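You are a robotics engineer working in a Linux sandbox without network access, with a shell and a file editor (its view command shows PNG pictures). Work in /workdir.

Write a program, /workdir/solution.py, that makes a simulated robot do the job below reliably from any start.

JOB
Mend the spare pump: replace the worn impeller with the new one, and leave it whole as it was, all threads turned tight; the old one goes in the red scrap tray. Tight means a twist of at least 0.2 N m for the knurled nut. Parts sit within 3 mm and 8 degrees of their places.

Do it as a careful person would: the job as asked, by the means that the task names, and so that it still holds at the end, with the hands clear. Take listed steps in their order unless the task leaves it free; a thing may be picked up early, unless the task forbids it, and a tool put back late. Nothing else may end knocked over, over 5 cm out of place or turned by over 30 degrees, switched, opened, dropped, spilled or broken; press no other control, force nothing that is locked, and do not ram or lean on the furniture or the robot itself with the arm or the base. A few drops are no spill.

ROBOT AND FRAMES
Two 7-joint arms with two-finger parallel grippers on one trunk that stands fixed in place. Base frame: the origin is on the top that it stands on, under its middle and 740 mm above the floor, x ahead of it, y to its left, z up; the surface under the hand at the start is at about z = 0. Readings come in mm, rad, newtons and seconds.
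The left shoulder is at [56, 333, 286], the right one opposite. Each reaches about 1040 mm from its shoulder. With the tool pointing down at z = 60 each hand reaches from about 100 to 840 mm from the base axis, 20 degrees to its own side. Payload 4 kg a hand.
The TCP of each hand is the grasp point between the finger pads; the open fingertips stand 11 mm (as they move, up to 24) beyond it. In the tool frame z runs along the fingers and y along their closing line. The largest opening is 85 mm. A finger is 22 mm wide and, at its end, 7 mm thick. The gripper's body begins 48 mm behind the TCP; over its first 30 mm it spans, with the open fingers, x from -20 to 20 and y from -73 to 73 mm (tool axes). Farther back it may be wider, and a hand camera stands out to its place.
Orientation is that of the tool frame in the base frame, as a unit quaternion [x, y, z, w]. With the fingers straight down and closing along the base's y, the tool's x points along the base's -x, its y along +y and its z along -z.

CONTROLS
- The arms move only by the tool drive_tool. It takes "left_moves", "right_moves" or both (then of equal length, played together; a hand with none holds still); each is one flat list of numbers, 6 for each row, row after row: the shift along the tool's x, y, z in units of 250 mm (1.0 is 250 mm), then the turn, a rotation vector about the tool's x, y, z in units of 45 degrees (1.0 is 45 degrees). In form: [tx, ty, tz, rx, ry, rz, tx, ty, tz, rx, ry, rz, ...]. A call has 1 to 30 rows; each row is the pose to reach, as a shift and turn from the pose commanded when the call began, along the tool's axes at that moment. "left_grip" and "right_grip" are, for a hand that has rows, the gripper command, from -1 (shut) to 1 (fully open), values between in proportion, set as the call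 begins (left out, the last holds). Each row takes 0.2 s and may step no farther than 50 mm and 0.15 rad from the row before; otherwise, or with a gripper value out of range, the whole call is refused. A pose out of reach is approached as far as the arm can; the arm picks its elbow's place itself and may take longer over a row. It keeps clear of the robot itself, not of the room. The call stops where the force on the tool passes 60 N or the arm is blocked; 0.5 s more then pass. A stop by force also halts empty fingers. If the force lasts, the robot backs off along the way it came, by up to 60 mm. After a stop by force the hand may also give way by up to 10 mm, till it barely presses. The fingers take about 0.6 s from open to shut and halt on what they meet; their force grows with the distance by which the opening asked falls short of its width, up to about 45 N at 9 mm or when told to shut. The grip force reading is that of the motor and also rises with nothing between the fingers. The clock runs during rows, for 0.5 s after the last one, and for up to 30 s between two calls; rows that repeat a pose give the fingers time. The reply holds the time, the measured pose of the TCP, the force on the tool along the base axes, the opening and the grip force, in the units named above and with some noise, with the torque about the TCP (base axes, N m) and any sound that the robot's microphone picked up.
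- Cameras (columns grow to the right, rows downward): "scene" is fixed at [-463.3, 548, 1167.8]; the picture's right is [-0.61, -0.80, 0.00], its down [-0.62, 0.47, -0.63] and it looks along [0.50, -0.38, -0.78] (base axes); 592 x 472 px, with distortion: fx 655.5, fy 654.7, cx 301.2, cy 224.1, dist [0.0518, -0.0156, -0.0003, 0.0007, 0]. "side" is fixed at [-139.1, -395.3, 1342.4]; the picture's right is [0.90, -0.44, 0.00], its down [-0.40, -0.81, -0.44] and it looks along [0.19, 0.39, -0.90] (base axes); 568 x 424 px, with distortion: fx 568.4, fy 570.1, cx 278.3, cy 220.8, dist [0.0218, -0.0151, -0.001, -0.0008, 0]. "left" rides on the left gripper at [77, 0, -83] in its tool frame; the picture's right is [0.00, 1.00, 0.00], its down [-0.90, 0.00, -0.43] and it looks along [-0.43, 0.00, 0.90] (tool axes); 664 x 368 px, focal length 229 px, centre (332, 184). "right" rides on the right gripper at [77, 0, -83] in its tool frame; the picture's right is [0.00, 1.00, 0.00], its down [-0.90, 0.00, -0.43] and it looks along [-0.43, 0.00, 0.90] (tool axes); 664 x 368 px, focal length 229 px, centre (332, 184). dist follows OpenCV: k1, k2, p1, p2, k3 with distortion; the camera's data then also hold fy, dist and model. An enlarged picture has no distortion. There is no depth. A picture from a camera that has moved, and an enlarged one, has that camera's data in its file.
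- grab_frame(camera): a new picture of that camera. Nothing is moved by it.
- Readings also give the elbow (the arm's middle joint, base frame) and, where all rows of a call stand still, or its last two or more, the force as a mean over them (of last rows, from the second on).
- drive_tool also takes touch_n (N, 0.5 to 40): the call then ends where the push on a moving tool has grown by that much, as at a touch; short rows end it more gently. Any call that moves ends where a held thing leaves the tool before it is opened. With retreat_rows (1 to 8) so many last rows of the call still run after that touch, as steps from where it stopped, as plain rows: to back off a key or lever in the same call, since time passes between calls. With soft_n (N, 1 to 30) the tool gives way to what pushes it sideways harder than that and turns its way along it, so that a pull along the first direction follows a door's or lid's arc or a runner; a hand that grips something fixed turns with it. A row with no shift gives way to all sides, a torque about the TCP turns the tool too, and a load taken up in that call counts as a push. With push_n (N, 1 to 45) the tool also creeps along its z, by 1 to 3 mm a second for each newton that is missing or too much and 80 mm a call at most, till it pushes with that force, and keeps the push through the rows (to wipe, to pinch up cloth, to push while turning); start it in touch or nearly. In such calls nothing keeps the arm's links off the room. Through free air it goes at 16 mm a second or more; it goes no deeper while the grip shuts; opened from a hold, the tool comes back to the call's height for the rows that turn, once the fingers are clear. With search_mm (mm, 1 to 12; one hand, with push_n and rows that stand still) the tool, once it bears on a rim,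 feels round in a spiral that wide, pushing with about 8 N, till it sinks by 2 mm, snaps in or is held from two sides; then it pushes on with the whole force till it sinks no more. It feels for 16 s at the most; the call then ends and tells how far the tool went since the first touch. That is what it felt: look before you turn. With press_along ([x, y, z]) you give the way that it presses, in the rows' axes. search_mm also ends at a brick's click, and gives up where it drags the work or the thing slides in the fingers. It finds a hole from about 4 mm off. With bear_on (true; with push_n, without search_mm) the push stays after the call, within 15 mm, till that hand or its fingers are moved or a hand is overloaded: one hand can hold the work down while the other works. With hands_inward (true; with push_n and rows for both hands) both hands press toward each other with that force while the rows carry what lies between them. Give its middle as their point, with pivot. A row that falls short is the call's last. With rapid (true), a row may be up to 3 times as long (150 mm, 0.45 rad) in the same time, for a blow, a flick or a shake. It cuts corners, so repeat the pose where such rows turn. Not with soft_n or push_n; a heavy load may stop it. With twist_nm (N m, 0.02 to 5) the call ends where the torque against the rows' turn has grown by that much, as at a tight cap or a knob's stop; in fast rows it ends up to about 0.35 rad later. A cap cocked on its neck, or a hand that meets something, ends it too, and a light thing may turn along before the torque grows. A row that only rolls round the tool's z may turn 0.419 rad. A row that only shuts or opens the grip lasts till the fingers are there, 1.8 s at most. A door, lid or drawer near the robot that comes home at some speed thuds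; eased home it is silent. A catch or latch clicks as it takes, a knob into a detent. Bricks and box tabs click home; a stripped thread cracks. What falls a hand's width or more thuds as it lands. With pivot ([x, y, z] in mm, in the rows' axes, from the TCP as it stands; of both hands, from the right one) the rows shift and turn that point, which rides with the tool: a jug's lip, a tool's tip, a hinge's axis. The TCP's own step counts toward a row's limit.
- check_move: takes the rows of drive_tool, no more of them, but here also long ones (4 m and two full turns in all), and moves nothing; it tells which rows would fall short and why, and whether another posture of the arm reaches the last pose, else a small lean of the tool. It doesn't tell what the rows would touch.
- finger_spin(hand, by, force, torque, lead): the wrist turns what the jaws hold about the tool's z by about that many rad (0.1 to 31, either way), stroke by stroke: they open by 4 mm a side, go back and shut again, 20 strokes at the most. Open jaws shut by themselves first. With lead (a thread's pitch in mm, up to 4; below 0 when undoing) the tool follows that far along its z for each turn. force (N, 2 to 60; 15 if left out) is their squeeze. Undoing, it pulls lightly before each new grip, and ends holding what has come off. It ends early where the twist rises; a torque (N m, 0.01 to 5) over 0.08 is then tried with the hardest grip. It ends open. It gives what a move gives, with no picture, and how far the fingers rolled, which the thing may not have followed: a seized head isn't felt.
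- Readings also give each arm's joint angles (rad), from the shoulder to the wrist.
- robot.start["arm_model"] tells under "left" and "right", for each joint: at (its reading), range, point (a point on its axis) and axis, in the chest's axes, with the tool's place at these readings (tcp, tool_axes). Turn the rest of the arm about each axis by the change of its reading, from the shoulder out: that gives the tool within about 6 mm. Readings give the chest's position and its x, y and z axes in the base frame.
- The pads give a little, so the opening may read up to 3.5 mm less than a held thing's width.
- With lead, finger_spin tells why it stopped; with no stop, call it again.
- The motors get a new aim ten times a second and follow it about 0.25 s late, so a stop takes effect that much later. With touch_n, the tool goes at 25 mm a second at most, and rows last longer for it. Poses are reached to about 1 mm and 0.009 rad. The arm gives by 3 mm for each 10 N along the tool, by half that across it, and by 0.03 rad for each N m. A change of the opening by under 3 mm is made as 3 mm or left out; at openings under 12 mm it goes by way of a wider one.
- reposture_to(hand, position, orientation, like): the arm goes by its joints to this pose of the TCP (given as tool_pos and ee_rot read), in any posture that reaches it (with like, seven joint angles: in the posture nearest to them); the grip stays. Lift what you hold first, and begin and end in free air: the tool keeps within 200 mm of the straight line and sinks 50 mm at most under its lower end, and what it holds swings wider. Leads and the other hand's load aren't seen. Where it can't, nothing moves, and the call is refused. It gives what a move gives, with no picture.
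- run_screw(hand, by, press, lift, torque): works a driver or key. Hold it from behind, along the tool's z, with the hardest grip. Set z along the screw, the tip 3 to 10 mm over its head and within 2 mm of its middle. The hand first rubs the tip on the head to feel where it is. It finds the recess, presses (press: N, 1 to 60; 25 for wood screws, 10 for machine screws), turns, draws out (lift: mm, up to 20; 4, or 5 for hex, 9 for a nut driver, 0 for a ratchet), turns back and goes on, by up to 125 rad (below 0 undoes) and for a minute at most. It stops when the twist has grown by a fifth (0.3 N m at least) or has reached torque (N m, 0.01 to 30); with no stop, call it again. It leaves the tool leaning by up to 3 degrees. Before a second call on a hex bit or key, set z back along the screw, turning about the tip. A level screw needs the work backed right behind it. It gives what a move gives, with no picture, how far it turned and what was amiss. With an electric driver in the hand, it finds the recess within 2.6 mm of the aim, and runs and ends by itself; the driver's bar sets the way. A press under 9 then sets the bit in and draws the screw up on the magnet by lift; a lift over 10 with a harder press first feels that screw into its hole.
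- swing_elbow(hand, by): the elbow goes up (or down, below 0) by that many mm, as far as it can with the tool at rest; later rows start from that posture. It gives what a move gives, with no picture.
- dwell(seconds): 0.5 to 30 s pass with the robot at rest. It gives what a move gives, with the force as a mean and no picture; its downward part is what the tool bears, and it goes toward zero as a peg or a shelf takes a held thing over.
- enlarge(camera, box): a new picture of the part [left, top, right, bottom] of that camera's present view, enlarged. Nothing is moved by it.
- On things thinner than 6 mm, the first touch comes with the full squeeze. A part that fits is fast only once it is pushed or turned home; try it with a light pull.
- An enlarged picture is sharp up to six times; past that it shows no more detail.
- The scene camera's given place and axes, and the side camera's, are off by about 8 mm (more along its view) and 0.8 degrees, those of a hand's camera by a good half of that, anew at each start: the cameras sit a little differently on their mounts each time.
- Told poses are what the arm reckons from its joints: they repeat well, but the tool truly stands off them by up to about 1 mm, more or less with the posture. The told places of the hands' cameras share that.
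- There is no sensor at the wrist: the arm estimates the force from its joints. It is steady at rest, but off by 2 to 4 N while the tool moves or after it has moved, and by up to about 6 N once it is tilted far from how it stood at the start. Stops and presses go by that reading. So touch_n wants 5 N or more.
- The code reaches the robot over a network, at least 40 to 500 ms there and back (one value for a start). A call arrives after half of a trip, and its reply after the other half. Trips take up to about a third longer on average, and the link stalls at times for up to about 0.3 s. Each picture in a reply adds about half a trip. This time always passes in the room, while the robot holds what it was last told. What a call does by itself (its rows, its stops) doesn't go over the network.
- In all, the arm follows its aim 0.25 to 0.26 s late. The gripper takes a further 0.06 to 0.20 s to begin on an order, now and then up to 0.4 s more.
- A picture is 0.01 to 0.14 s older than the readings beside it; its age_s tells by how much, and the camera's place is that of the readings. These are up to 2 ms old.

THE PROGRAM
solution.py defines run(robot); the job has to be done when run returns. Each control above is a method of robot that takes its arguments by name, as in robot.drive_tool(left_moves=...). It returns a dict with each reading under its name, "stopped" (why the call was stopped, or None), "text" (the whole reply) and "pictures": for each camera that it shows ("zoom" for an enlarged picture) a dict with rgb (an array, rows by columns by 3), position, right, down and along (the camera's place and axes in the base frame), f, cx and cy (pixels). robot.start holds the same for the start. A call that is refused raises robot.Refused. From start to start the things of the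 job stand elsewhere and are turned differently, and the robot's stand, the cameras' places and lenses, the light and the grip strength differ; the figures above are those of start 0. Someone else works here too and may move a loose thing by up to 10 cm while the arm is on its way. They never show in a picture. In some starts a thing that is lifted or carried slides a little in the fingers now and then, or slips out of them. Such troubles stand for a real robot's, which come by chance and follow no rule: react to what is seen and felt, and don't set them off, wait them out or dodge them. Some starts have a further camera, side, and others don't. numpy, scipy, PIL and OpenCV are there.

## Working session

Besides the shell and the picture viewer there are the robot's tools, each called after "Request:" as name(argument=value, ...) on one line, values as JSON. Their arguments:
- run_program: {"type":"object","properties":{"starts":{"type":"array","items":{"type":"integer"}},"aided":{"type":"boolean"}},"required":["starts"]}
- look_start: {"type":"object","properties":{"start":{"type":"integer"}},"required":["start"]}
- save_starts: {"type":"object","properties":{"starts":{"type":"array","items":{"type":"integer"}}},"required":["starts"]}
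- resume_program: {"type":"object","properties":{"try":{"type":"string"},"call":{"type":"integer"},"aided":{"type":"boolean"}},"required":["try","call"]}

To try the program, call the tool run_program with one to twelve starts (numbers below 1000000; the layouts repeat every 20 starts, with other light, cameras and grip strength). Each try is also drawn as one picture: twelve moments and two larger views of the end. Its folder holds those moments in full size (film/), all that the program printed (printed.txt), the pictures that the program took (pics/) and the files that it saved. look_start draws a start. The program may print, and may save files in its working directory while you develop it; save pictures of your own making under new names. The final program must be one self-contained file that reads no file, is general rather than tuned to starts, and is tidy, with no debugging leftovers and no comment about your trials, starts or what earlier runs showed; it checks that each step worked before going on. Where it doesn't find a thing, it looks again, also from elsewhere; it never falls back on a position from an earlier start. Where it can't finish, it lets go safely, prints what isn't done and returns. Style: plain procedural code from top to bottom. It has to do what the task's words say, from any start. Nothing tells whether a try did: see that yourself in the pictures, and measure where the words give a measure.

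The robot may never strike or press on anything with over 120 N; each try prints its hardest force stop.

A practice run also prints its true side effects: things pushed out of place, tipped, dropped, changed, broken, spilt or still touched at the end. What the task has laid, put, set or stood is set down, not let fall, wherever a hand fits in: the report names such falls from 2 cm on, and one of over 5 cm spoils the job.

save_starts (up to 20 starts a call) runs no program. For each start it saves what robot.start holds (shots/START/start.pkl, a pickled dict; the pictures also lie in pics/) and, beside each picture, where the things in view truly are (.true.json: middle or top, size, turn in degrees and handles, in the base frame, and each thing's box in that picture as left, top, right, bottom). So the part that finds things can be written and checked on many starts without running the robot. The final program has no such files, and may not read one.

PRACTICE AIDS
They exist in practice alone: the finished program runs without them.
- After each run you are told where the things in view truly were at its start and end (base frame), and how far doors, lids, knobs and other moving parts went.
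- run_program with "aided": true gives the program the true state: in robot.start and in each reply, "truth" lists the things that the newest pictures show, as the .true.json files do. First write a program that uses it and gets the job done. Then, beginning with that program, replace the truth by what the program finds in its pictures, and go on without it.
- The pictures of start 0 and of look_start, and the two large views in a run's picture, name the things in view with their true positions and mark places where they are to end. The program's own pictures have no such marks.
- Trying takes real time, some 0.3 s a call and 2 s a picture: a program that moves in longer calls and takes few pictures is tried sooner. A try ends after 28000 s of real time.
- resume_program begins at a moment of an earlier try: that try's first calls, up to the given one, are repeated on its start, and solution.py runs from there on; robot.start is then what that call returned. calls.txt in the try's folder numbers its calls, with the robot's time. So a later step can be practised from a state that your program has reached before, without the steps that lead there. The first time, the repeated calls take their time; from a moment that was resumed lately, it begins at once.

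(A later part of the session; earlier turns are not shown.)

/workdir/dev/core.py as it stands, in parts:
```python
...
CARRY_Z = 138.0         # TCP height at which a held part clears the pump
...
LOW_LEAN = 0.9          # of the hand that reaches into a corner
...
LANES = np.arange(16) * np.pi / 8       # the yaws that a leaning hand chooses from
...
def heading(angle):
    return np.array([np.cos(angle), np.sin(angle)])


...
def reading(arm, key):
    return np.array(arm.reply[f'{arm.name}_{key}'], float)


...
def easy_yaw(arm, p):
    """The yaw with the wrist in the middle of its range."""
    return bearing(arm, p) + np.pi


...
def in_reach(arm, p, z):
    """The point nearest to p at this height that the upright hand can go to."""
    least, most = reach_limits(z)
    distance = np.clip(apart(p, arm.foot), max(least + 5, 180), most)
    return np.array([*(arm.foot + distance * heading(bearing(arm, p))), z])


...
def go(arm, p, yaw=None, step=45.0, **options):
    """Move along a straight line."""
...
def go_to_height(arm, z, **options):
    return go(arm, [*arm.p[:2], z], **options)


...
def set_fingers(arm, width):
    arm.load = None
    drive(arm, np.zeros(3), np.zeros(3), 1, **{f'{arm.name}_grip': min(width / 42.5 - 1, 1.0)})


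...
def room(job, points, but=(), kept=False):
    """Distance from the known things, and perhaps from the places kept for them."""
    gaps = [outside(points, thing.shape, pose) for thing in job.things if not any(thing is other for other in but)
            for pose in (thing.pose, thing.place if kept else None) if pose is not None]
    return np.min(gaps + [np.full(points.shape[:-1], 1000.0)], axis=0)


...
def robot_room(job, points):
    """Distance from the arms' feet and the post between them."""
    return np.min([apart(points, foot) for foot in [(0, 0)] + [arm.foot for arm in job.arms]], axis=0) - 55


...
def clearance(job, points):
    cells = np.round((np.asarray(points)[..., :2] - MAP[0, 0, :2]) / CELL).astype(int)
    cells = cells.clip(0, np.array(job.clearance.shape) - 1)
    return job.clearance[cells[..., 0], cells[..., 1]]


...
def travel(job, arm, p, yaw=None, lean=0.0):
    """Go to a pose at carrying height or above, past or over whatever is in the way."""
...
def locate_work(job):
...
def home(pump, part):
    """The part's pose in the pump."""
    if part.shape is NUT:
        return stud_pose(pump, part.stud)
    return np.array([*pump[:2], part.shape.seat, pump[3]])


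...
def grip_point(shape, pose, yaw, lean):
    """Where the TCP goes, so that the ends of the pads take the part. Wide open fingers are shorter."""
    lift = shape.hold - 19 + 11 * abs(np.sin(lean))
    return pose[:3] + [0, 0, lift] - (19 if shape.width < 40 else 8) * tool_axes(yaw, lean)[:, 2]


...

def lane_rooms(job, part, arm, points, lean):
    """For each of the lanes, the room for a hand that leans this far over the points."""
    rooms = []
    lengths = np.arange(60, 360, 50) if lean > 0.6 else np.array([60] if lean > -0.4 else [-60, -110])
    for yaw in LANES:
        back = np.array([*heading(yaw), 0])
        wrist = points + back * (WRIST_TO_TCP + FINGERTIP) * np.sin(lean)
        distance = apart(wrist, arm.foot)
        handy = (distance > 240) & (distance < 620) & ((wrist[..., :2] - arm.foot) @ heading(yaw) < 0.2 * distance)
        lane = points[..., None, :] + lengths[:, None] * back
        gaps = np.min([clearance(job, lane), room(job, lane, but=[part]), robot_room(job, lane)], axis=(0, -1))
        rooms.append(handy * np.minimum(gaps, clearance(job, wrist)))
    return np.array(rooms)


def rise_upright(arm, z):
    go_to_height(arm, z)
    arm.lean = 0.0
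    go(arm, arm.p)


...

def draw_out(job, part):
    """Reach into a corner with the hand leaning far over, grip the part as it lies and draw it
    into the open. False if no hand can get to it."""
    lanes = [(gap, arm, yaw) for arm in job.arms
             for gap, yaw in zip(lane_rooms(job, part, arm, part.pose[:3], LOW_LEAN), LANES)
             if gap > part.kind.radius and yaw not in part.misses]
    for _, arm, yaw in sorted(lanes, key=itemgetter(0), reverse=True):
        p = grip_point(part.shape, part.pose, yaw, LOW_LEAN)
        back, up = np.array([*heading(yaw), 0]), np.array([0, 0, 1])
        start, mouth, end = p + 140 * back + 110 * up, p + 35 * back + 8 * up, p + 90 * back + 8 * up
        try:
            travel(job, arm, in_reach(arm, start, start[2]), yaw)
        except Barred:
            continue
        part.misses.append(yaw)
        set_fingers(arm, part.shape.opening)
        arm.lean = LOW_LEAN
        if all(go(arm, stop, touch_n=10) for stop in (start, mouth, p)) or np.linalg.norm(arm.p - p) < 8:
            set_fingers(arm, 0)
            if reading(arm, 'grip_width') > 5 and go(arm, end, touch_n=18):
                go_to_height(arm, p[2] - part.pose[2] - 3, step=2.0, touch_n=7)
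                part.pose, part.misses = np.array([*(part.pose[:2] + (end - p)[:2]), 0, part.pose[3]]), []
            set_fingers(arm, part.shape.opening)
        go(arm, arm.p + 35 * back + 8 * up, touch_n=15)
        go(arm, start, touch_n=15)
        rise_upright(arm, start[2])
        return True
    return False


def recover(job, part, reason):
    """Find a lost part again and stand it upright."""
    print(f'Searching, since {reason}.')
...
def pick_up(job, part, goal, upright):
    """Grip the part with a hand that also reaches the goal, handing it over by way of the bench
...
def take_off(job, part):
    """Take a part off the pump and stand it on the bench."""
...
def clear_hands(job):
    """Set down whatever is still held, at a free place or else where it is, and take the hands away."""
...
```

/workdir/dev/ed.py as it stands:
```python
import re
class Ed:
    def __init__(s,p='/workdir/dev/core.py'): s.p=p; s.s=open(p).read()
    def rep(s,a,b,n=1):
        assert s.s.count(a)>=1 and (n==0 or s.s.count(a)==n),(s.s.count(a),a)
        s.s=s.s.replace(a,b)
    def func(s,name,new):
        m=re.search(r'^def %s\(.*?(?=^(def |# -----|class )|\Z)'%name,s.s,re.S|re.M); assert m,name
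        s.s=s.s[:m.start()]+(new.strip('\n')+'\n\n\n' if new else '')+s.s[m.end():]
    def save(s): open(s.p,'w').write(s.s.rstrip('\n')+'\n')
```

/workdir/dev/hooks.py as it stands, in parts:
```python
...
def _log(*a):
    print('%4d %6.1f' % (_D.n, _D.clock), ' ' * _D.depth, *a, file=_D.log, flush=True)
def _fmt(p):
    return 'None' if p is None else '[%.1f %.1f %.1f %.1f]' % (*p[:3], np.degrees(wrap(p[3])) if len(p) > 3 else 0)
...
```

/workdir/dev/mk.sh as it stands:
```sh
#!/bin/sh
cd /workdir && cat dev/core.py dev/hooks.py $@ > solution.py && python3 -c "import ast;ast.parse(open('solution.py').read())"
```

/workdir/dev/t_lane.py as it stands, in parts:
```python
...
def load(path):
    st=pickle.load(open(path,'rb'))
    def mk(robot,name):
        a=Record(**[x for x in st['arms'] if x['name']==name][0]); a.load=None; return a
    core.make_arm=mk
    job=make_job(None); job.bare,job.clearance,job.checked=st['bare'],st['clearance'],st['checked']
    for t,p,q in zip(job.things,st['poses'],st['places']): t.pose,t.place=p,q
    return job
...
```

```bash
cd /workdir; dev/L 053_start192 134 152 330 'fit nut'; echo; dev/L 053_start192 238 248 330 'fit nut'; echo;  dev/L 053_start192 437 481 330 'REFUSED'; echo; dev/L 053_start194 148 154 330; dev/L 053_start194 170 186 330;  dev/L 053_start194 203 217 330 
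```

```text
 134 325.5 . r drive [ -0.1 0.2 -111.1 -0.0] -> [208.8 112.9 138.4] y-108.6 F [ 0.8 -1.5 0.1] T-0.11 w37.6 
 134 325.5 < set_down True
 134 325.5 TARGET 1 [239.4 301.7 4.0 0.0] True
 134 325.5 LANES []
 134 325.5 TARGET 4 [93.0 266.0 0.0 0.0] True
 134 325.5 LANES [(52, 'r', -135), (35, 'r', -157), (22, 'r', -90)]
 135 329.5 . r repos -> [207.5 111.2 138.0] y-45.1 F [-0.6 -1.4 0.6] T-0.06 w37.6 
 135 329.5 > grip right knurled nut 0.9 
 136 333.4 . r repos -> [217.8 100.9 138.3] y-44.9 F [-0.9 -0.5 -0.9] T-0.25 w37.6 
 138 334.3 . r - {'right_grip': -0.11} -> [218.1 100.9 138.2] y-44.9 F [-0.9 -0.4 -0.9] T-0.25 w37.6 
 140 335.3 . r drive [-0.6 1.6 -0.5 0.0] {'touch_n': 10} -> [219.7 100.9 138.1] y-45.0 F [-1.3 -1.1 -1.4] T-0.31 w37.6 
 141 340.3 . r drive [-85.8 0.0 68.1 0.0] {'touch_n': 10} -> [219.4 101.1 28.6] y-44.7 F [-0.4 -0.3 1.2] T-0.07 w37.6 
 143 341.3 . r drive [-0.2 0.7 0.0 0.0] {'touch_n': 10} -> [219.8 101.6 28.8] y-44.9 F [-0.7 -0.8 1.1] T-0.16 w37.6 
 144 342.6 . r - {'right_grip': -1.0} -> [219.8 101.5 28.9] y-44.7 F [-0.6 -0.8 1.7] T-0.10 w25.6 
 145 344.0 . r drive [ 15.7 0.0 -12.4 0.0] {'touch_n': 18} -> [220.4 101.4 48.3] y-44.9 F [ 0.0 -1.5 -2.0] T-0.31 w25.6 
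 145 344.0 < grip True
 146 345.0 . r drive [ 70.2 0.0 -55.7 0.0] -> [220.5 101.1 138.4] y-45.0 F [-1.0 -0.3 -1.0] T-0.31 w25.6 
 147 347.1 . r drive [ 0.0 0.0 0.0 -0.0] -> [220.6 102.0 138.5] y-45.2 F [-0.2 -0.7 -0.2] T-0.14 w25.6 
 148 353.1 . r repos -> [-16.6 156.0 143.4] y-135.0 F [0.0 0.7 0.9] T-0.11 w25.6 
 149 356.4 . r drive [-0.0 -0.0 0.0 0.0] {'touch_n': 10} -> [-17.0 156.5 143.4] y-134.8 F [ 0.4 0.0 -1.2] T-0.09 w25.6 {'right hand out of reach, approached as far as the arm can': "row 4 (row 4: the arm would meet the robot's body; short by 0.0 mm and 0.122 rad)"}
 150 357.2 . r drive [-1.8 -0.0 -0.8 0.0] -> [-17.0 156.7 143.4] y-134.9 F [ 0.5 0.0 -1.2] T-0.09 w25.6 {'right hand out of reach, approached as far as the arm can': "row 1 (row 1: the arm would meet the robot's body; short by 1.0 mm and 0.122 rad)"}
 151 358.2 . r - {'right_grip': -0.11} -> [-16.9 156.7 143.4] y-134.9 F [ 0.4 0.0 -0.7] T-0.08 w38.4 {'heard': 'thud'}
 151 358.2 PLANTED [-6.4 167.3 0.0 0.0]
 152 359.1 . r drive [-29.3 -0.0 -20.8 0.1] {'touch_n': 15} -> [-16.9 156.6 143.3] y-134.9 F [ 0.5 0.0 -0.8] T-0.10 w38.4 {'right hand out of reach, approached as far as the arm can': "row 1 (row 1: the arm would meet the robot's body; short by 9.0 mm and 0.122 rad)"}

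 238 575.0 . r drive [ 0.0 0.0 -91.0 0.0] -> [208.6 112.2 138.2] y-108.8 F [ 0.8 -0.8 -1.4] T-0.09 w25.3 
 239 575.8 . r - -> [208.5 112.2 137.7] y-108.8 F [ 0.8 -0.8 -1.4] T-0.10 w25.3 
 240 580.3 . r repos -> [ 6.3 191.3 147.9] y-157.5 F [ 2.3 -0.1 -1.2] T-0.19 w25.3 
 241 585.3 . r drive [ 0.0 -0.0 0.0 -0.0] {'touch_n': 10} -> [ 6.2 191.4 147.9] y-157.6 F [ 1.5 -0.6 -0.1] T0.07 w25.3 
 242 591.5 . r drive [-20.8 0.0 137.8 0.0] {'touch_n': 10} -> [ 94.3 227.5 45.2] y-157.6 F [0.9 0.4 0.9] T0.06 w25.3 
 243 593.3 . r drive [21.7 0.0 40.2 0.0] {'touch_n': 10} -> [115.7 237.1 41.1] y-157.6 F [0.5 0.0 0.5] T0.00 w25.3 {'right hand out of reach, approached as far as the arm can': "row 2 (row 2: the arm would meet the robot's body; short by 21.0 mm and 0.0 rad)"}
 244 594.1 . r drive [-1.2 0.0 -1.6 0.0] -> [114.2 236.6 41.7] y-157.6 F [0.6 0.4 0.5] T-0.01 w25.3 
 245 595.3 . r - {'right_grip': -0.11} -> [114.0 236.6 41.3] y-157.6 F [0.9 0.7 1.0] T-0.01 w38.1 
 245 595.3 PLANTED [127.7 242.1 0.0 0.0]
 246 597.4 . r drive [-15.5 0.1 -32.4 0.0] {'touch_n': 15} -> [ 81.7 222.5 49.8] y-157.6 F [ 2.7 -1.1 0.3] T0.25 w38.1 
 247 603.5 . r drive [ 26.1 0.8 -125.3 0.0] {'touch_n': 15} -> [ 5.7 190.6 147.4] y-157.5 F [ 1.9 -2.2 -1.0] T0.24 w38.1 
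 248 604.3 . r drive [ 0.0 0.0 0.0 -0.0] -> [ 5.8 190.6 147.4] y-157.5 F [ 1.9 -2.2 -1.0] T0.23 w38.1 

 437 1228.1 inspect knurled nut [511.8 728.2] 1 -> 0.37 1.6 [592.1 758.3 0.0 -86.4] true [237.0 203.0 56.0 0.0] 0 5s
 437 1228.1 inspect knurled nut [592.1 758.3] 3 -> 0.00 None None true None None 0s
 437 1228.1 > pick_up knurled nut [236.4 296.5 56.0 0.0] True
 437 1228.1 > grip right knurled nut 0.0
 438 1240.3 . l repos -> [227.5 456.2 469.9] y-143.0 F [-2.5 0.6 1.2] T-0.20 w85.1 
 439 1242.0 . l repos -> [164.5 512.0 469.7] y-119.9 F [-1.4 0.7 0.4] T-0.26 w85.1 
 440 1244.6 . r repos -> [ 231.5 -384.1 403.8] y141.7 F [-0.1 -0.5 0.8] T-0.06 w38.1 
 441 1248.5 . r repos -> [ 170.6 -188.2 337.5] y-169.0 F [-0.6 -0.8 0.4] T-0.14 w38.1 
 442 1251.1 . r repos -> [145.7 -60.6 270.6] y-169.6 F [ 0.6 0.2 -0.2] T-0.10 w38.1 
 443 1253.1 . r repos -> [140.0 91.0 203.7] y176.7 F [ 0.1 -0.9 -0.6] T-0.03 w38.1 
 444 1255.2 . r repos -> [133.7 240.5 137.8] y159.5 F [ 0.8 -1.7 0.9] T-0.10 w38.1 
 446 1256.2 . r - {'right_grip': -0.11} -> [133.8 240.2 137.9] y159.5 F [ 0.7 -1.8 0.6] T-0.10 w38.1 
 447 1256.2 fit nut guess [134.6 240.9 4.0 0.0] -> [139.1 261.6 4.0 0.0] score 0.37 err [10.1 14.6 8.0 0.0] tilt 40
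 448 1257.2 . r drive [ -2.5 -21.9 -0.1 0.0] {'touch_n': 10} -> [134.5 241.5 138.0] y159.5 F [ 0.5 -1.7 1.0] T-0.12 w38.1 {'right hand out of reach, approached as far as the arm can': 'row 1 (row 1: the arm would meet the other arm; short by 21.0 mm and 0.0 rad)'}
 449 1258.0 . r drive [ -2.3 -20.8 107.0 -0.0] {'touch_n': 10} -> [134.6 243.2 131.6] y159.5 F [ 0.2 -0.4 1.3] T-0.14 w38.1 {'right hand out of reach, approached as far as the arm can': 'row 1 (row 1: the arm would meet the other arm; short by 30.0 mm and 0.0 rad)'}
 450 1258.8 . r drive [-0.0 0.0 -6.4 -0.0] -> [134.6 243.1 131.8] y159.5 F [ 0.2 -0.4 1.3] T-0.13 w38.1 {'right hand out of reach, approached as far as the arm can': 'row 1 (row 1: the arm would meet the other arm; short by 6.0 mm and 0.0 rad)'}
 450 1258.8 < grip False
 450 1258.8 > grip right knurled nut 0.0
 451 1259.7 . r drive [-0.0 0.0 -6.2 -0.0] -> [134.6 243.1 131.7] y159.5 F [ 0.2 -0.4 1.3] T-0.13 w38.1 {'right hand out of reach, approached as far as the arm can': 'row 1 (row 1: the arm would meet the other arm; short by 6.0 mm and 0.0 rad)'}
 452 1260.6 . r drive [-0.0 0.0 -6.3 -0.0] -> [134.6 243.1 131.7] y159.5 F [ 0.2 -0.4 1.3] T-0.14 w38.1 {'right hand out of reach, approached as far as the arm can': 'row 1 (row 1: the arm would meet the other arm; short by 6.0 mm and 0.0 rad)'}
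 453 1261.5 . r drive [-0.0 0.0 -6.3 -0.0] -> [134.6 243.1 131.7] y159.5 F [ 0.2 -0.4 1.3] T-0.13 w38.1 {'right hand out of reach, approached as far as the arm can': 'row 1 (row 1: the arm would meet the other arm; short by 6.0 mm and 0.0 rad)'}
 454 1262.4 . r drive [-0.0 0.0 -6.3 -0.0] -> [134.6 243.1 131.7] y159.5 F [ 0.2 -0.4 1.3] T-0.14 w38.1 {'right hand out of reach, approached as far as the arm can': 'row 1 (row 1: the arm would meet the other arm; short by 6.0 mm and 0.0 rad)'}
 455 1263.3 . r drive [-0.0 0.0 -6.3 -0.0] -> [134.6 243.1 131.7] y159.5 F [ 0.2 -0.3 1.2] T-0.15 w38.1 {'right hand out of reach, approached as far as the arm can': 'row 1 (row 1: the arm would meet the other arm; short by 6.0 mm and 0.0 rad)'}
 456 1264.2 . r drive [-0.0 0.0 -6.3 -0.0] -> [134.6 243.1 131.7] y159.5 F [ 0.2 -0.3 1.3] T-0.14 w38.1 {'right hand out of reach, approached as far as the arm can': 'row 1 (row 1: the arm would meet the other arm; short by 6.0 mm and 0.0 rad)'}
 457 1265.1 . r drive [-0.0 0.0 -6.3 -0.0] -> [134.6 243.1 131.7] y159.5 F [ 0.3 -0.4 1.2] T-0.14 w38.1 {'right hand out of reach, approached as far as the arm can': 'row 1 (row 1: the arm would meet the other arm; short by 6.0 mm and 0.0 rad)'}
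 458 1266.0 . r drive [-0.0 0.0 -6.3 -0.0] -> [134.6 243.1 131.7] y159.5 F [ 0.2 -0.3 1.2] T-0.15 w38.1 {'right hand out of reach, approached as far as the arm can': 'row 1 (row 1: the arm would meet the other arm; short by 6.0 mm and 0.0 rad)'}
 459 1267.0 . r drive [-0.0 0.0 -6.3 -0.0] -> [134.6 243.1 131.7] y159.5 F [ 0.2 -0.4 1.2] T-0.14 w38.1 {'right hand out of reach, approached as far as the arm can': 'row 1 (row 1: the arm would meet the other arm; short by 6.0 mm and 0.0 rad)'}
 460 1267.9 . r drive [-0.0 0.0 -6.3 -0.0] -> [134.6 243.1 131.7] y159.5 F [ 0.2 -0.4 1.3] T-0.14 w38.1 {'right hand out of reach, approached as far as the arm can': 'row 1 (row 1: the arm would meet the other arm; short by 6.0 mm and 0.0 rad)'}
 461 1268.8 . r drive [-0.0 0.0 -6.3 -0.0] -> [134.6 243.1 131.7] y159.5 F [ 0.2 -0.3 1.2] T-0.13 w38.1 {'right hand out of reach, approached as far as the arm can': 'row 1 (row 1: the arm would meet the other arm; short by 6.0 mm and 0.0 rad)'}
 462 1269.7 . r drive [-0.0 0.0 -6.3 -0.0] -> [134.6 243.1 131.7] y159.5 F [ 0.3 -0.3 1.2] T-0.15 w38.1 {'right hand out of reach, approached as far as the arm can': 'row 1 (row 1: the arm would meet the other arm; short by 6.0 mm and 0.0 rad)'}
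 463 1270.7 . r drive [-0.0 0.0 -6.3 -0.0] -> [134.6 243.1 131.7] y159.5 F [ 0.3 -0.3 1.3] T-0.14 w38.1 {'right hand out of reach, approached as far as the arm can': 'row 1 (row 1: the arm would meet the other arm; short by 6.0 mm and 0.0 rad)'}
 463 1270.7 ! grip Barred('the right hand has no way to the knurled nut')
 463 1270.7 > free_place knurled nut 
 464 1271.7 . r drive [-0.0 0.0 -6.3 -0.0] -> [134.6 243.1 131.7] y159.5 F [ 0.2 -0.4 1.2] T-0.13 w38.1 {'right hand out of reach, approached as far as the arm can': 'row 1 (row 1: the arm would meet the other arm; short by 6.0 mm and 0.0 rad)'}
 465 1277.6 . r repos -> [207.4 111.4 345.1] y-108.7 F [-0.8 0.7 -1.2] T-0.16 w38.1 
 466 1277.6 < free_place [208.0 112.0 0.0 0.0]
 466 1277.6 > grip right knurled nut -0.17
 466 1277.6 ! grip Barred('the right hand has no way to the knurled nut')
 466 1277.6 > free_place knurled nut 
 466 1277.6 < free_place [208.0 112.0 0.0 0.0]
 466 1277.6 > grip right knurled nut 0.17
 466 1277.6 ! grip Barred('the right hand has no way to the knurled nut')
 466 1277.6 > free_place knurled nut 
 466 1277.6 < free_place [208.0 112.0 0.0 0.0]
 466 1277.6 > grip right knurled nut -0.35
 466 1277.6 ! grip Barred('the right hand has no way to the knurled nut')
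 466 1277.6 > free_place knurled nut 
 466 1277.6 < free_place [208.0 112.0 0.0 0.0]
 466 1277.6 > grip right knurled nut 0.35
 466 1277.6 ! grip Barred('the right hand has no way to the knurled nut')
 466 1277.6 > draw_out knurled nut
 467 1284.0 . r repos -> [ -3.6 202.7 142.9] y-157.4 F [ 0.3 -0.5 0.1] T-0.12 w38.1 
 468 1284.8 . r - {'right_grip': -0.11} -> [ -3.7 202.6 142.7] y-157.4 F [ 0.3 -0.5 0.0] T-0.14 w38.1 
 469 1288.1 . r drive [-0.0 -0.0 0.0 -0.0] {'touch_n': 10} -> [ -4.0 202.5 143.0] y-157.2 F [ 0.1 1.6 -0.5] T-0.22 w38.1 {'right hand out of reach, approached as far as the arm can': "row 5 (row 5: the arm would meet the robot's body; short by 0.0 mm and 0.122 rad)"}
 470 1291.7 . r drive [-26.4 -0.2 -24.3 0.1] {'touch_n': 15} -> [-36.8 189.1 150.8] y-157.4 F [1.4 0.2 0.8] T-0.04 w38.1 
 471 1293.8 . r drive [15.0 0.3 32.7 0.0] {'touch_n': 15} -> [ -3.6 202.1 142.3] y-157.4 F [ 0.1 -1.2 0.3] T0.06 w38.1 
 472 1294.5 . r drive [ 0.0 0.0 0.0 -0.0] -> [ -3.8 202.2 142.2] y-157.4 F [ 0.1 -1.2 0.4] T0.07 w38.1 
 473 1296.5 . r - -> [ -4.0 202.4 141.8] y-157.4 F [-0.5 -1.5 -0.6] T-0.14 w38.1 
 473 1296.5 < draw_out True
 473 1296.5 > grip right knurled nut 0.0
 473 1296.5 ! grip Barred('the right hand has no way to the knurled nut')
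 473 1296.5 > free_place knurled nut 
 473 1296.5 < free_place [208.0 112.0 0.0 0.0]
 473 1296.5 > grip right knurled nut -0.17
 473 1296.5 ! grip Barred('the right hand has no way to the knurled nut')
 473 1296.5 > free_place knurled nut 
 473 1296.5 < free_place [208.0 112.0 0.0 0.0]
 473 1296.5 > grip right knurled nut 0.17
 473 1296.5 ! grip Barred('the right hand has no way to the knurled nut')
 473 1296.5 > free_place knurled nut 
 473 1296.5 < free_place [208.0 112.0 0.0 0.0]
 473 1296.5 > grip right knurled nut -0.35
 473 1296.5 ! grip Barred('the right hand has no way to the knurled nut')
 473 1296.5 > free_place knurled nut 
 473 1296.5 < free_place [208.0 112.0 0.0 0.0]
 473 1296.5 > grip right knurled nut 0.35
 473 1296.5 ! grip Barred('the right hand has no way to the knurled nut')
 473 1296.5 > draw_out knurled nut
 474 1303.2 . r repos -> [ 29.4 152.4 142.7] y-135.0 F [-0.7 0.3 -2.0] T-0.14 w38.1 
 475 1304.0 . r - {'right_grip': -0.11} -> [ 29.4 152.3 142.4] y-135.0 F [-0.7 0.4 -2.0] T-0.14 w38.1 
 476 1305.4 . r drive [-0.0 -0.0 0.0 0.0] {'touch_n': 10} -> [ 29.4 152.4 142.6] y-135.1 F [-0.1 0.0 -0.2] T-0.16 w38.1 {'right hand out of reach, approached as far as the arm can': "row 4 (row 4: the arm would meet the robot's body; short by 0.0 mm and 0.14 rad)"}
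 477 1306.2 . r drive [-29.6 0.0 -20.3 -0.1] {'touch_n': 15} -> [ 29.7 152.2 142.5] y-135.1 F [0.1 0.0 0.0] T-0.15 w38.1 {'right hand out of reach, approached as far as the arm can': "row 1 (row 1: the arm would meet the robot's body; short by 9.0 mm and 0.122 rad)"}
 478 1307.0 . r drive [-0.1 0.0 0.0 -0.1] {'touch_n': 15} -> [ 29.7 152.2 142.5] y-135.1 F [0.0 0.0 0.0] T-0.16 w38.1 {'right hand out of reach, approached as far as the arm can': "row 1 (row 1: the arm would meet the robot's body; short by 0.0 mm and 0.122 rad)"}
 479 1307.8 . r drive [-0.0 0.0 0.1 -0.1] -> [ 29.7 152.2 142.5] y-135.1 F [ 0.0 -0.1 0.0] T-0.15 w38.1 {'right hand out of reach, approached as far as the arm can': "row 1 (row 1: the arm would meet the robot's body; short by 0.0 mm and 0.122 rad)"}
 480 1309.2 . r drive [ 0.0 0.0 0.0 -0.0] -> [ 29.6 152.2 142.8] y-135.0 F [ 0.3 1.1 -0.4] T0.00 w38.1 
 480 1309.2 < draw_out True
 480 1309.2 > draw_out knurled nut
 480 1309.2 < draw_out False
 480 1309.2 > grip right knurled nut 0.0
 480 1309.2 ! grip Barred('the right hand has no way to the knurled nut')
 480 1309.2 > draw_out knurled nut
 480 1309.2 < draw_out False
 480 1309.2 > free_place knurled nut 
 480 1309.2 < free_place [208.0 112.0 0.0 0.0]
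 480 1309.2 > grip right knurled nut -0.17
 480 1309.2 ! grip Barred('the right hand has no way to the knurled nut')
 480 1309.2 > draw_out knurled nut
 480 1309.2 < draw_out False
 480 1309.2 > free_place knurled nut 
 480 1309.2 < free_place [208.0 112.0 0.0 0.0]
 480 1309.2 > grip right knurled nut 0.17
 480 1309.2 ! grip Barred('the right hand has no way to the knurled nut')
 480 1309.2 ! pick_up Trouble('the knurled nut could not be picked up')
 481 1311.9 . r - {'right_grip': (0.27)} -> [ 29.4 152.3 142.8] y-135.0 F [ 0.5 0.8 -0.2] T0.01 w54.1 

 148 340.9 . l - {'left_grip': -1.0} -> [237.5 96.4 89.8] y-15.9 F [-0.3 -1.3 1.0] T-0.18 w25.9 
 149 345.4 . l drive [ 0.0 0.0 -0.8 -286.5] -> [237.5 96.3 90.8] y-88.9 F [-1.9 -1.3 -0.8] T-0.04 w25.9 
 150 346.8 . l drive [ 0.0 0.0 -4.0 0.0] -> [237.4 96.4 93.9] y-89.0 F [-2.3 -1.6 -1.6] T-0.07 w25.9 
 151 347.7 . l drive [ 0.0 0.0 -44.2 0.0] -> [237.5 96.8 138.2] y-89.2 F [ 1.2 1.2 -2.1] T-0.06 w25.9 
 152 350.4 . l drive [ 0.0 0.0 -0.0 143.2] -> [238.4 97.1 138.9] y127.7 F [-1.4 0.8 -1.1] T-0.20 w25.9 
 152 350.4 > set_down left [212.0 -88.0 0.0 0.0]
 153 353.8 . l repos -> [216.5 -70.2 135.0] y111.9 F [ 1.8 0.5 -0.7] T-0.09 w0.0 stopped (left hand): the held thing left the tool
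 153 353.8 ! set_down Lost('the knurled nut slipped out of the fingers')
 153 353.8 > recover knurled nut 
 154 355.2 . l - {'left_grip': -0.11} -> [216.7 -69.9 135.0] y111.9 F [ 1.9 0.1 -0.8] T-0.09 w37.9 
 154 355.2 > locate knurled nut
 170 418.4 . l repos -> [174.9 -57.8 345.1] y-7.6 F [-0.1 0.7 -0.7] T-0.17 w37.9 
 171 425.1 . l repos -> [119.5 128.4 469.9] y106.4 F [ 1.3 -0.1 0.3] T-0.17 w37.9 
 172 431.8 . l repos -> [165.1 512.1 469.6] y-119.9 F [0.3 1.2 0.2] T-0.07 w37.9 
 173 434.4 . r repos -> [ 215.3 -420.2 387.1] y-179.7 F [0.7 0.3 2.3] T-0.07 w85.2 
 174 437.4 . r repos -> [ 231.5 -275.9 303.9] y-101.7 F [0.6 0.3 0.6] T-0.07 w85.2 
 175 439.9 . r repos -> [ 209.3 -175.2 220.6] y-42.9 F [0.5 0.9 1.5] T0.00 w85.2 
 176 442.4 . r repos -> [224.2 -63.2 138.0] y-0.2 F [1.0 0.9 1.8] T-0.02 w85.2 
 176 442.4 > grip right knurled nut 0.9 
 177 453.3 . r repos -> [239.4 -63.5 138.1] y-0.0 F [-1.5 1.9 0.9] T0.21 w85.2 
 179 454.9 . r - {'right_grip': -0.11} -> [239.3 -63.4 138.0] y0.1 F [-1.4 2.0 0.9] T0.23 w38.4 
 180 454.9 fit nut guess [224.2 -63.7 -0.0 -159.1] -> [225.2 -65.2 0.0 -159.1] score 0.56 err [1.2 -0.2 0.0 0.0] tilt 0
 181 456.2 . r drive [-0.5 -1.8 -0.6 0.0] {'touch_n': 10} -> [239.9 -65.8 137.9] y-0.0 F [-1.0 2.7 1.6] T0.32 w38.4 
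 182 461.4 . r drive [-85.8 0.0 68.1 0.0] {'touch_n': 10} -> [240.4 -65.0 29.1] y0.2 F [-0.9 0.8 1.6] T0.15 w38.4 {'the right forearm leant on something, up to 7 N': ''}
 183 461.4 fit nut guess [225.2 -65.2 0.0 -159.1] -> [225.3 -64.8 0.0 -159.1] score 0.58 err [1.3 0.2 0.0 0.0] tilt 0
 184 463.1 . r - {'right_grip': -1.0} -> [239.7 -65.7 28.3] y0.1 F [0.1 0.9 1.8] T0.13 w25.2 {'the right forearm leant on something, up to 7 N': ''}
 185 464.8 . r drive [ 15.7 0.0 -12.4 0.0] {'touch_n': 18} -> [239.8 -65.5 48.6] y0.2 F [-1.1 2.1 -2.0] T0.12 w0.0 STOP1 held thing left the tool
 185 464.8 ! grip Lost('the knurled nut slipped out of the fingers')
 185 464.8 > recover knurled nut 
 186 466.2 . r - {'right_grip': -0.11} -> [239.8 -65.4 48.7] y0.2 F [-1.1 2.0 -1.9] T0.11 w37.9 
 186 466.2 > locate knurled nut
 203 547.1 . r repos -> [223.3 -65.4 138.4] y0.2 F [0.5 0.6 0.8] T-0.07 w37.9 
 203 547.1 > grip right knurled nut 0.9 
 204 555.7 . r repos -> [238.4 -65.9 138.1] y0.1 F [-0.5 2.5 -0.5] T0.20 w37.9 
 206 557.0 . r - {'right_grip': -0.11} -> [238.4 -65.8 138.1] y0.2 F [-0.5 2.4 -0.5] T0.19 w37.9 
 207 557.0 fit nut guess [223.9 -65.9 0.0 -158.9] -> [225.8 -65.7 0.0 -158.9] score 0.59 err [1.8 -0.7 0.0 0.0] tilt 0
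 208 558.5 . r drive [-1.5 0.1 -1.7 0.0] {'touch_n': 10} -> [241.1 -65.9 138.0] y0.2 F [-1.9 1.2 0.7] T0.02 w37.9 
 209 563.6 . r drive [-85.8 0.0 68.1 0.0] {'touch_n': 10} -> [241.5 -65.1 28.8] y0.2 F [-1.8 0.4 1.2] T0.20 w37.9 {'the right forearm leant on something, up to 8 N': ''}
 210 563.6 fit nut guess [225.8 -65.7 0.0 -158.9] -> [225.6 -65.5 0.0 -158.9] score 0.59 err [1.6 -0.5 0.0 0.0] tilt 0
 211 565.1 . r drive [ 0.4 -0.4 1.1 0.0] {'touch_n': 10} -> [240.1 -66.4 27.5] y0.1 F [-0.8 0.5 2.3] T0.20 w37.9 {'the right forearm leant on something, up to 7 N': ''}
 212 566.0 . r drive [ 0.5 0.9 -0.9 0.0] {'touch_n': 10} -> [240.2 -65.4 28.2] y0.1 F [-1.9 0.3 1.5] T0.10 w37.9 
 213 567.2 . r - {'right_grip': -1.0} -> [240.1 -65.3 29.3] y0.3 F [-2.0 0.5 2.6] T0.01 w25.2 
 214 568.8 . r drive [ 15.7 0.0 -12.4 0.0] {'touch_n': 18} -> [240.0 -65.4 48.7] y0.3 F [-0.7 0.9 -1.4] T0.11 w25.2 
 214 568.8 < grip True
 215 569.9 . r drive [ 70.2 0.0 -55.7 0.0] -> [239.8 -65.4 139.2] y0.2 F [-1.4 2.0 0.0] T0.13 w25.2 
 216 572.1 . r - -> [240.6 -65.2 138.4] y-0.2 F [ 1.4 3.4 -0.6] T-0.16 w25.2 
 216 572.1 REFUSED reposture_to it found no way there; nothing moved {'hand': 'right', 'position': [299.88417907931887, -144.45592025068726, 147.42718540304494]}
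 216 572.1 > free_place knurled nut 
 216 572.1 < free_place [172.0 188.0 0.0 0.0]
 216 572.1 > set_down right [172.0 188.0 0.0 0.0]
 216 572.1 REFUSED reposture_to it found no way there; nothing moved {'hand': 'right', 'position': [172.0, 188.0, 138.0]}
 216 572.1 REFUSED reposture_to it found no way there; nothing moved {'hand': 'right', 'position': [172.0, 188.0, 138.0]}
 216 572.1 REFUSED reposture_to it found no way there; nothing moved {'hand': 'right', 'position': [172.0, 188.0, 138.0]}
 216 572.1 REFUSED reposture_to it found no way there; nothing moved {'hand': 'right', 'position': [172.0, 188.0, 138.0]}
 216 572.1 REFUSED reposture_to it found no way there; nothing moved {'hand': 'right', 'position': [172.0, 188.0, 138.0]}
 216 572.1 REFUSED reposture_to it found no way there; nothing moved {'hand': 'right', 'position': [172.0, 188.0, 138.0]}
 216 572.1 REFUSED reposture_to it found no way there; nothing moved {'hand': 'right', 'position': [172.0, 188.0, 138.0]}
 216 572.1 REFUSED reposture_to it found no way there; nothing moved {'hand': 'right', 'position': [172.0, 188.0, 138.0]}
 216 572.1 REFUSED reposture_to it found no way there; nothing moved {'hand': 'right', 'position': [172.0, 188.0, 138.0]}
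 216 572.1 REFUSED reposture_to it found no way there; nothing moved {'hand': 'right', 'position': [172.0, 188.0, 138.0]}
 216 572.1 REFUSED reposture_to it found no way there; nothing moved {'hand': 'right', 'position': [172.0, 188.0, 138.0]}
 216 572.1 REFUSED reposture_to it found no way there; nothing moved {'hand': 'right', 'position': [172.0, 188.0, 138.0]}
 216 572.1 REFUSED reposture_to it found no way there; nothing moved {'hand': 'right', 'position': [172.0, 188.0, 138.0]}
 216 572.1 ! set_down Trouble('the right hand has no way to put the knurled nut down')
 217 581.2 . r drive [ -0.0 0.0 114.0 0.0] {'touch_n': 8} -> [240.2 -65.3 37.3] y-0.1 F [0.5 0.6 1.5] T-0.04 w25.2 STOP3 touch
```

```bash
cd /workdir; dev/L 053_start192 249 281 200 'XXXX' | grep -v REFUSED; python3 dev/replay.py 053_start192:258,260,278,280,447,256; python3 - <<'E'
import json,glob
for i in range(20):
    t=json.load(open(sorted(glob.glob(f'/workdir/shots/{i}/pics/*scene*.true.json'))[0]))
    t=t if isinstance(t,list) else t.get('things',t)
    print(i,[(x['name'][:8],[round(v) for v in (x.get('centre') or x.get('top'))[:2]]) for x in t if x['name'] in('wear plate','pump cover','leaflet','scrap tray')])
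E
```

```text
 249 606.4 . r - -> [ 5.6 190.2 147.9] y-157.4 F [ 0.2 -1.0 0.4] T-0.05 w38.1 
 249 606.4 > recover knurled nut 
 250 607.2 . r - {'right_grip': -0.11} -> [ 5.8 190.3 147.5] y-157.5 F [ 0.1 -1.2 0.3] T-0.06 w38.1 
 250 607.2 > locate knurled nut
 251 611.8 . r repos -> [167.9 212.5 345.5] y142.7 F [ 0.0 -0.9 -0.4] T-0.11 w38.1 
 254 616.4 . r repos -> [173.4 261.9 345.5] y-157.0 F [-0.7 -1.0 -0.2] T-0.12 w38.1 
 256 616.4 inspect knurled nut [127.7 242.1] 1 -> 0.48 0.7 [129.3 246.5 0.0 179.5] true [129.0 247.0 -4.0 -84.0] 40 4s
 257 624.9 . r repos -> [169.0 216.6 138.0] y142.9 F [0.8 0.4 0.2] T-0.03 w38.1 
 259 629.0 . r repos -> [175.3 266.6 138.0] y-157.2 F [-0.1 -2.1 0.4] T-0.15 w38.1 
 260 629.0 inspect knurled nut [129.3 246.5] 3 -> 0.42 0.0 [134.6 240.9 4.0 0.0] true [129.0 247.0 -4.0 -84.0] 40 3s
 261 635.2 . r repos -> [213.9 267.2 345.5] y-104.4 F [-0.2 1.2 -1.9] T-0.03 w38.1 
 264 642.2 . r repos -> [160.8 237.1 345.0] y16.0 F [ 0.7 0.2 -0.2] T-0.04 w38.1 
 267 655.1 . r repos -> [244.6 215.0 345.7] y135.1 F [-0.4 0.3 -0.9] T-0.13 w38.1 
 269 655.1 inspect knurled nut [209.1 249.9] 18 -> 0.27 0.7 [133.6 245.0 12.0 177.1] true [129.0 247.0 -4.0 -84.0] 40 30s
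 270 687.6 . r repos -> [173.5 214.6 143.8] y142.2 F [1.0 1.3 0.4] T-0.07 w38.1 
 272 691.7 . r repos -> [179.8 264.5 143.6] y-157.4 F [ 0.9 0.9 -0.2] T-0.04 w38.1 
 273 691.7 inspect knurled nut [133.6 245.0] 5 -> 0.28 1.6 [136.3 239.7 10.0 22.2] true [129.0 247.0 -4.0 -84.0] 40 3s
 274 699.1 . r repos -> [131.1 223.7 345.7] y146.9 F [ 0.8 0.1 -1.3] T-0.26 w38.1 
 276 699.1 inspect knurled nut [ 89.1 250.6] 1 -> 0.74 0.7 [129.3 246.8 0.0 176.3] true [129.0 247.0 -4.0 -84.0] 40 2s
 277 704.9 . r repos -> [169.3 217.1 138.1] y142.9 F [ 1.1 -0.8 0.6] T0.04 w38.1 
 279 709.0 . r repos -> [175.6 266.8 138.1] y-157.3 F [-0.8 -0.5 -0.9] T-0.09 w38.1 
 280 709.0 inspect knurled nut [129.3 246.8] 3 -> 0.28 1.6 [131.2 238.9 0.0 -115.7] true [129.0 247.0 -4.0 -84.0] 40 2s
 281 714.8 . r repos -> [303.5 235.9 345.6] y-113.3 F [-0.1 0.4 -1.9] T0.03 w38.1 
0 [('wear pla', [210, 50]), ('pump cov', [200, 50]), ('leaflet', [499, 138]), ('scrap tr', [190, -220])]
1 [('wear pla', [160, 200]), ('pump cov', [150, 200]), ('leaflet', [462, 185]), ('scrap tr', [140, -70])]
2 [('wear pla', [260, -200]), ('pump cov', [250, -200]), ('leaflet', [568, -264]), ('scrap tr', [240, -470])]
3 [('wear pla', [210, 50]), ('pump cov', [200, 50]), ('leaflet', [520, -39]), ('scrap tr', [190, -220])]
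4 [('wear pla', [210, 50]), ('pump cov', [200, 50]), ('leaflet', [502, 4]), ('scrap tr', [190, -220])]
5 [('wear pla', [210, 200]), ('pump cov', [200, 200]), ('leaflet', [498, 198]), ('scrap tr', [190, -70])]
6 [('wear pla', [210, 50]), ('pump cov', [200, 50]), ('leaflet', [495, -69]), ('scrap tr', [190, -220])]
7 [('wear pla', [290, 134]), ('pump cov', [283, 141]), ('leaflet', [512, -48])]
8 [('wear pla', [260, -200]), ('pump cov', [250, -200]), ('leaflet', [562, -157]), ('scrap tr', [240, -470])]
9 [('wear pla', [325, -170]), ('pump cov', [318, -177]), ('scrap tr', [502, -375]), ('leaflet', [573, -28])]
10 [('wear pla', [210, 50]), ('pump cov', [200, 50]), ('leaflet', [499, 160]), ('scrap tr', [190, -220])]
11 [('wear pla', [210, 250]), ('pump cov', [200, 250]), ('leaflet', [543, 247]), ('scrap tr', [190, -20])]
12 [('wear pla', [210, 250]), ('pump cov', [200, 250]), ('leaflet', [521, 168]), ('scrap tr', [190, -20])]
13 [('wear pla', [210, 50]), ('pump cov', [200, 50]), ('leaflet', [502, 42]), ('scrap tr', [190, -220])]
14 [('wear pla', [210, 50]), ('pump cov', [200, 50]), ('leaflet', [500, -39]), ('scrap tr', [190, -220])]
15 [('wear pla', [210, 50]), ('pump cov', [200, 50]), ('leaflet', [533, 21]), ('scrap tr', [190, -220])]
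16 [('wear pla', [210, 50]), ('pump cov', [200, 50]), ('leaflet', [489, 32]), ('scrap tr', [190, -220])]
17 [('wear pla', [210, 50]), ('pump cov', [200, 50]), ('leaflet', [495, -21]), ('scrap tr', [190, -220])]
18 [('wear pla', [210, 50]), ('pump cov', [200, 50]), ('leaflet', [537, 182]), ('scrap tr', [190, -220])]
19 [('wear pla', [210, 50]), ('pump cov', [200, 50]), ('leaflet', [493, 66]), ('scrap tr', [190, -220])]
```

View /workdir/view/s.png

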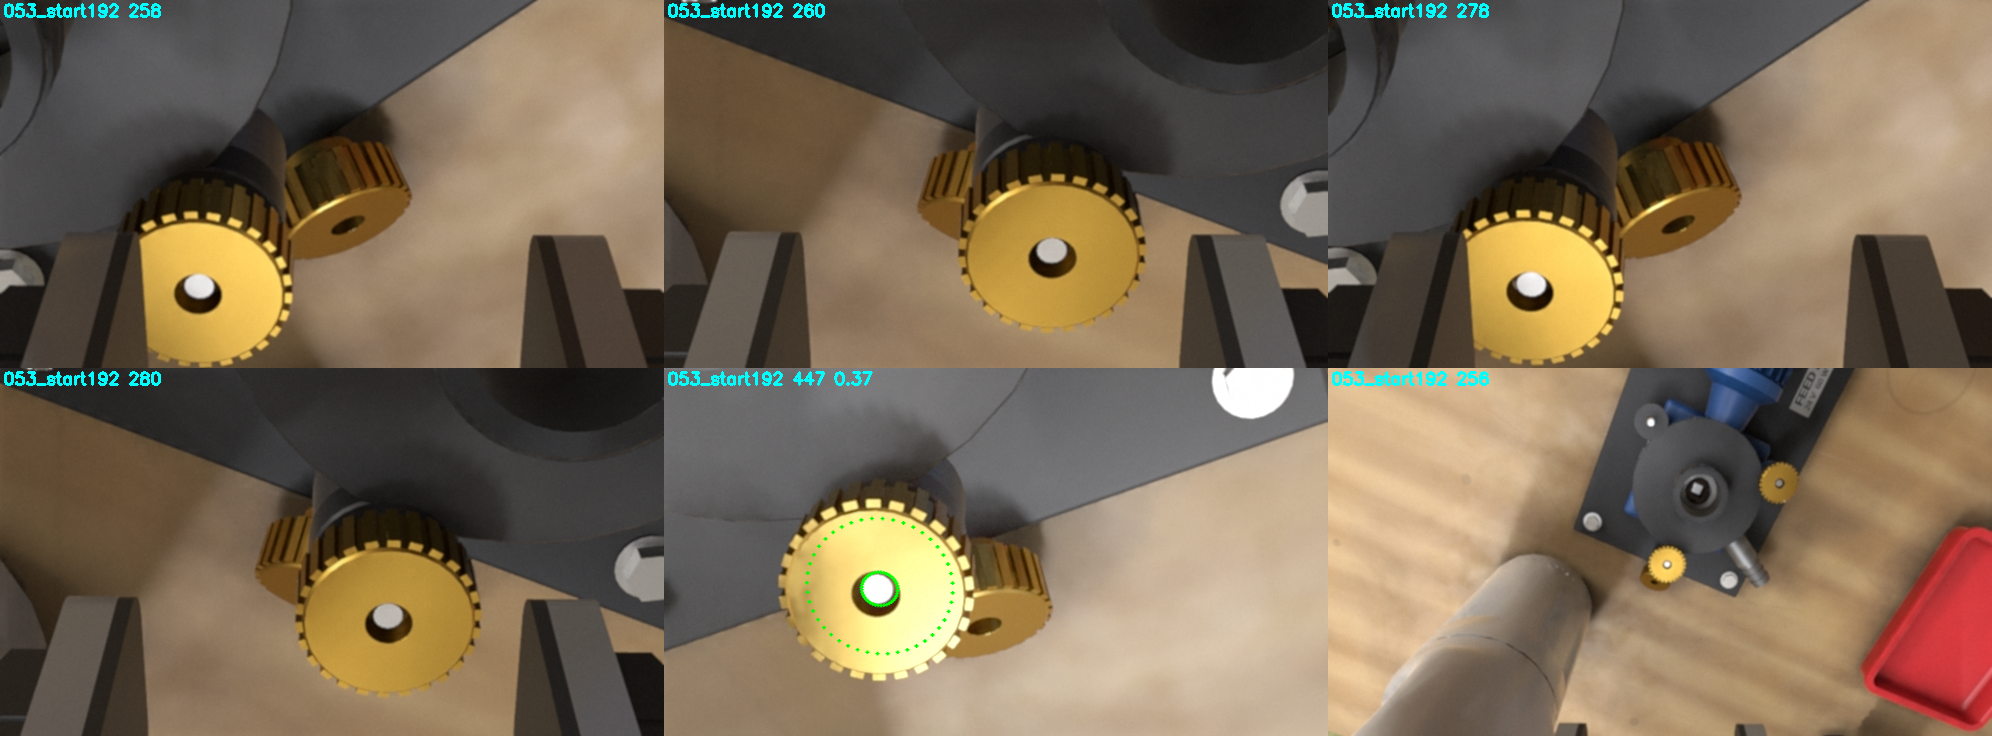

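```bash
cd /workdir/dev; cat > edit9.py <<'E'
from ed import Ed
e=Ed()
e.rep('''def lane_rooms(job, part, arm, points, lean):
    """For each of the lanes, the room for a hand that leans this far over the points."""''','''def lane_rooms(job, part, arm, points, lean, spare=0.0):
    """For each of the lanes, the room for a hand that leans this far over the points. The low things
    and the robot, which keeps clear of itself, may be nearer by spare."""''')
e.rep('''        gaps = np.min([clearance(job, lane), room(job, lane, but=[part]), robot_room(job, lane)], axis=(0, -1))
''','''        gaps = np.minimum(room(job, lane, but=[part]), robot_room(job, lane)) + spare
        gaps = np.minimum(gaps, clearance(job, lane)).min(-1)
''')
e.func('draw_out','''
def draw_out(job, part):
    """Reach into a corner with the hand leaning far over, grip the part as it lies and draw it
    into the open. False if no hand gets hold of it."""
    lanes = [(gap, arm, yaw) for arm in job.arms
             for gap, yaw in zip(lane_rooms(job, part, arm, part.pose[:3], LOW_LEAN, spare=60), LANES) if gap > 55]
    for _, arm, yaw in sorted(lanes, key=itemgetter(0), reverse=True):
        p = grip_point(part.shape, part.pose, yaw, LOW_LEAN)
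        back, up = np.array([*heading(yaw), 0]), np.array([0, 0, 1])
        start, mouth, end = p + 140 * back + 110 * up, p + 35 * back + 8 * up, p + 90 * back + 8 * up
        try:
            travel(job, arm, in_reach(arm, start, start[2]), yaw)
        except Barred:
            continue
        set_fingers(arm, part.shape.opening)
        arm.lean, held = LOW_LEAN, False
        if all(go(arm, stop, touch_n=10) for stop in (start, mouth, p)) or np.linalg.norm(arm.p - p) < 8:
            set_fingers(arm, 0)
            held = reading(arm, 'grip_width') > 5
        if held:
            go(arm, end, touch_n=18)
            go_to_height(arm, p[2] - part.pose[2] - 3, step=2.0, touch_n=7)
            part.pose, part.misses = part.pose + [*(arm.p - p), 0], []
        set_fingers(arm, part.shape.opening)
        if arm.p[2] < start[2] - 20:
            go(arm, arm.p + 35 * back + 8 * up, touch_n=15)
            go(arm, start, touch_n=15)
        rise_upright(arm, start[2])
        if held:
            return True
    return False
''')
e.save()
E
python3 edit9.py; cat > x_stud.py <<'E'
def _trial(job, part, rng):
    try:
        arm = pick_up(job, part, home(job.pump.pose, part), upright=True)
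        goal = home(arm.pump, part)
        off = rng.uniform(0, 1) * 16 * heading(rng.uniform(0, 7))
        z = rng.choice([CARRY_Z, CARRY_Z, rng.uniform(104, CARRY_Z)])
        travel(job, arm, [*(goal[:2] + off), CARRY_Z], easy_yaw(arm, goal) + rng.uniform(-1.5, 1.5))
        go_to_height(arm, z)
        _log('DROP', part.stud, _fmt(arm.p), off)
        go(arm, arm.p, arm.yaw + rng.uniform(-.3, .3), **{arm.name + '_grip': part.shape.opening / 42.5 - 1})
    except Lost as lost:
        recover(job, part, lost)
    _log('FOUND', _fmt(part.pose))
    take_off(job, part)
def mend(job, to_do):
    rng = np.random.default_rng(int(abs(job.robot.start['left_tool_pos'][0] * 10 + job.robot.start['right_tool_pos'][1] * 1000)) + 1)
    locate_work(job)
    for k in rng.permutation(3):
        part = job.nuts[k]
        take_off(job, part)
        for _ in range(3):
            try: _trial(job, part, rng)
            except Trouble as t:
                print('FAIL', t); _log('FAIL', t); clear_hands(job); part.shape = part.kind
                break
E
cd ..; dev/mk.sh dev/x_stud.py
```

```text
(no output)
```

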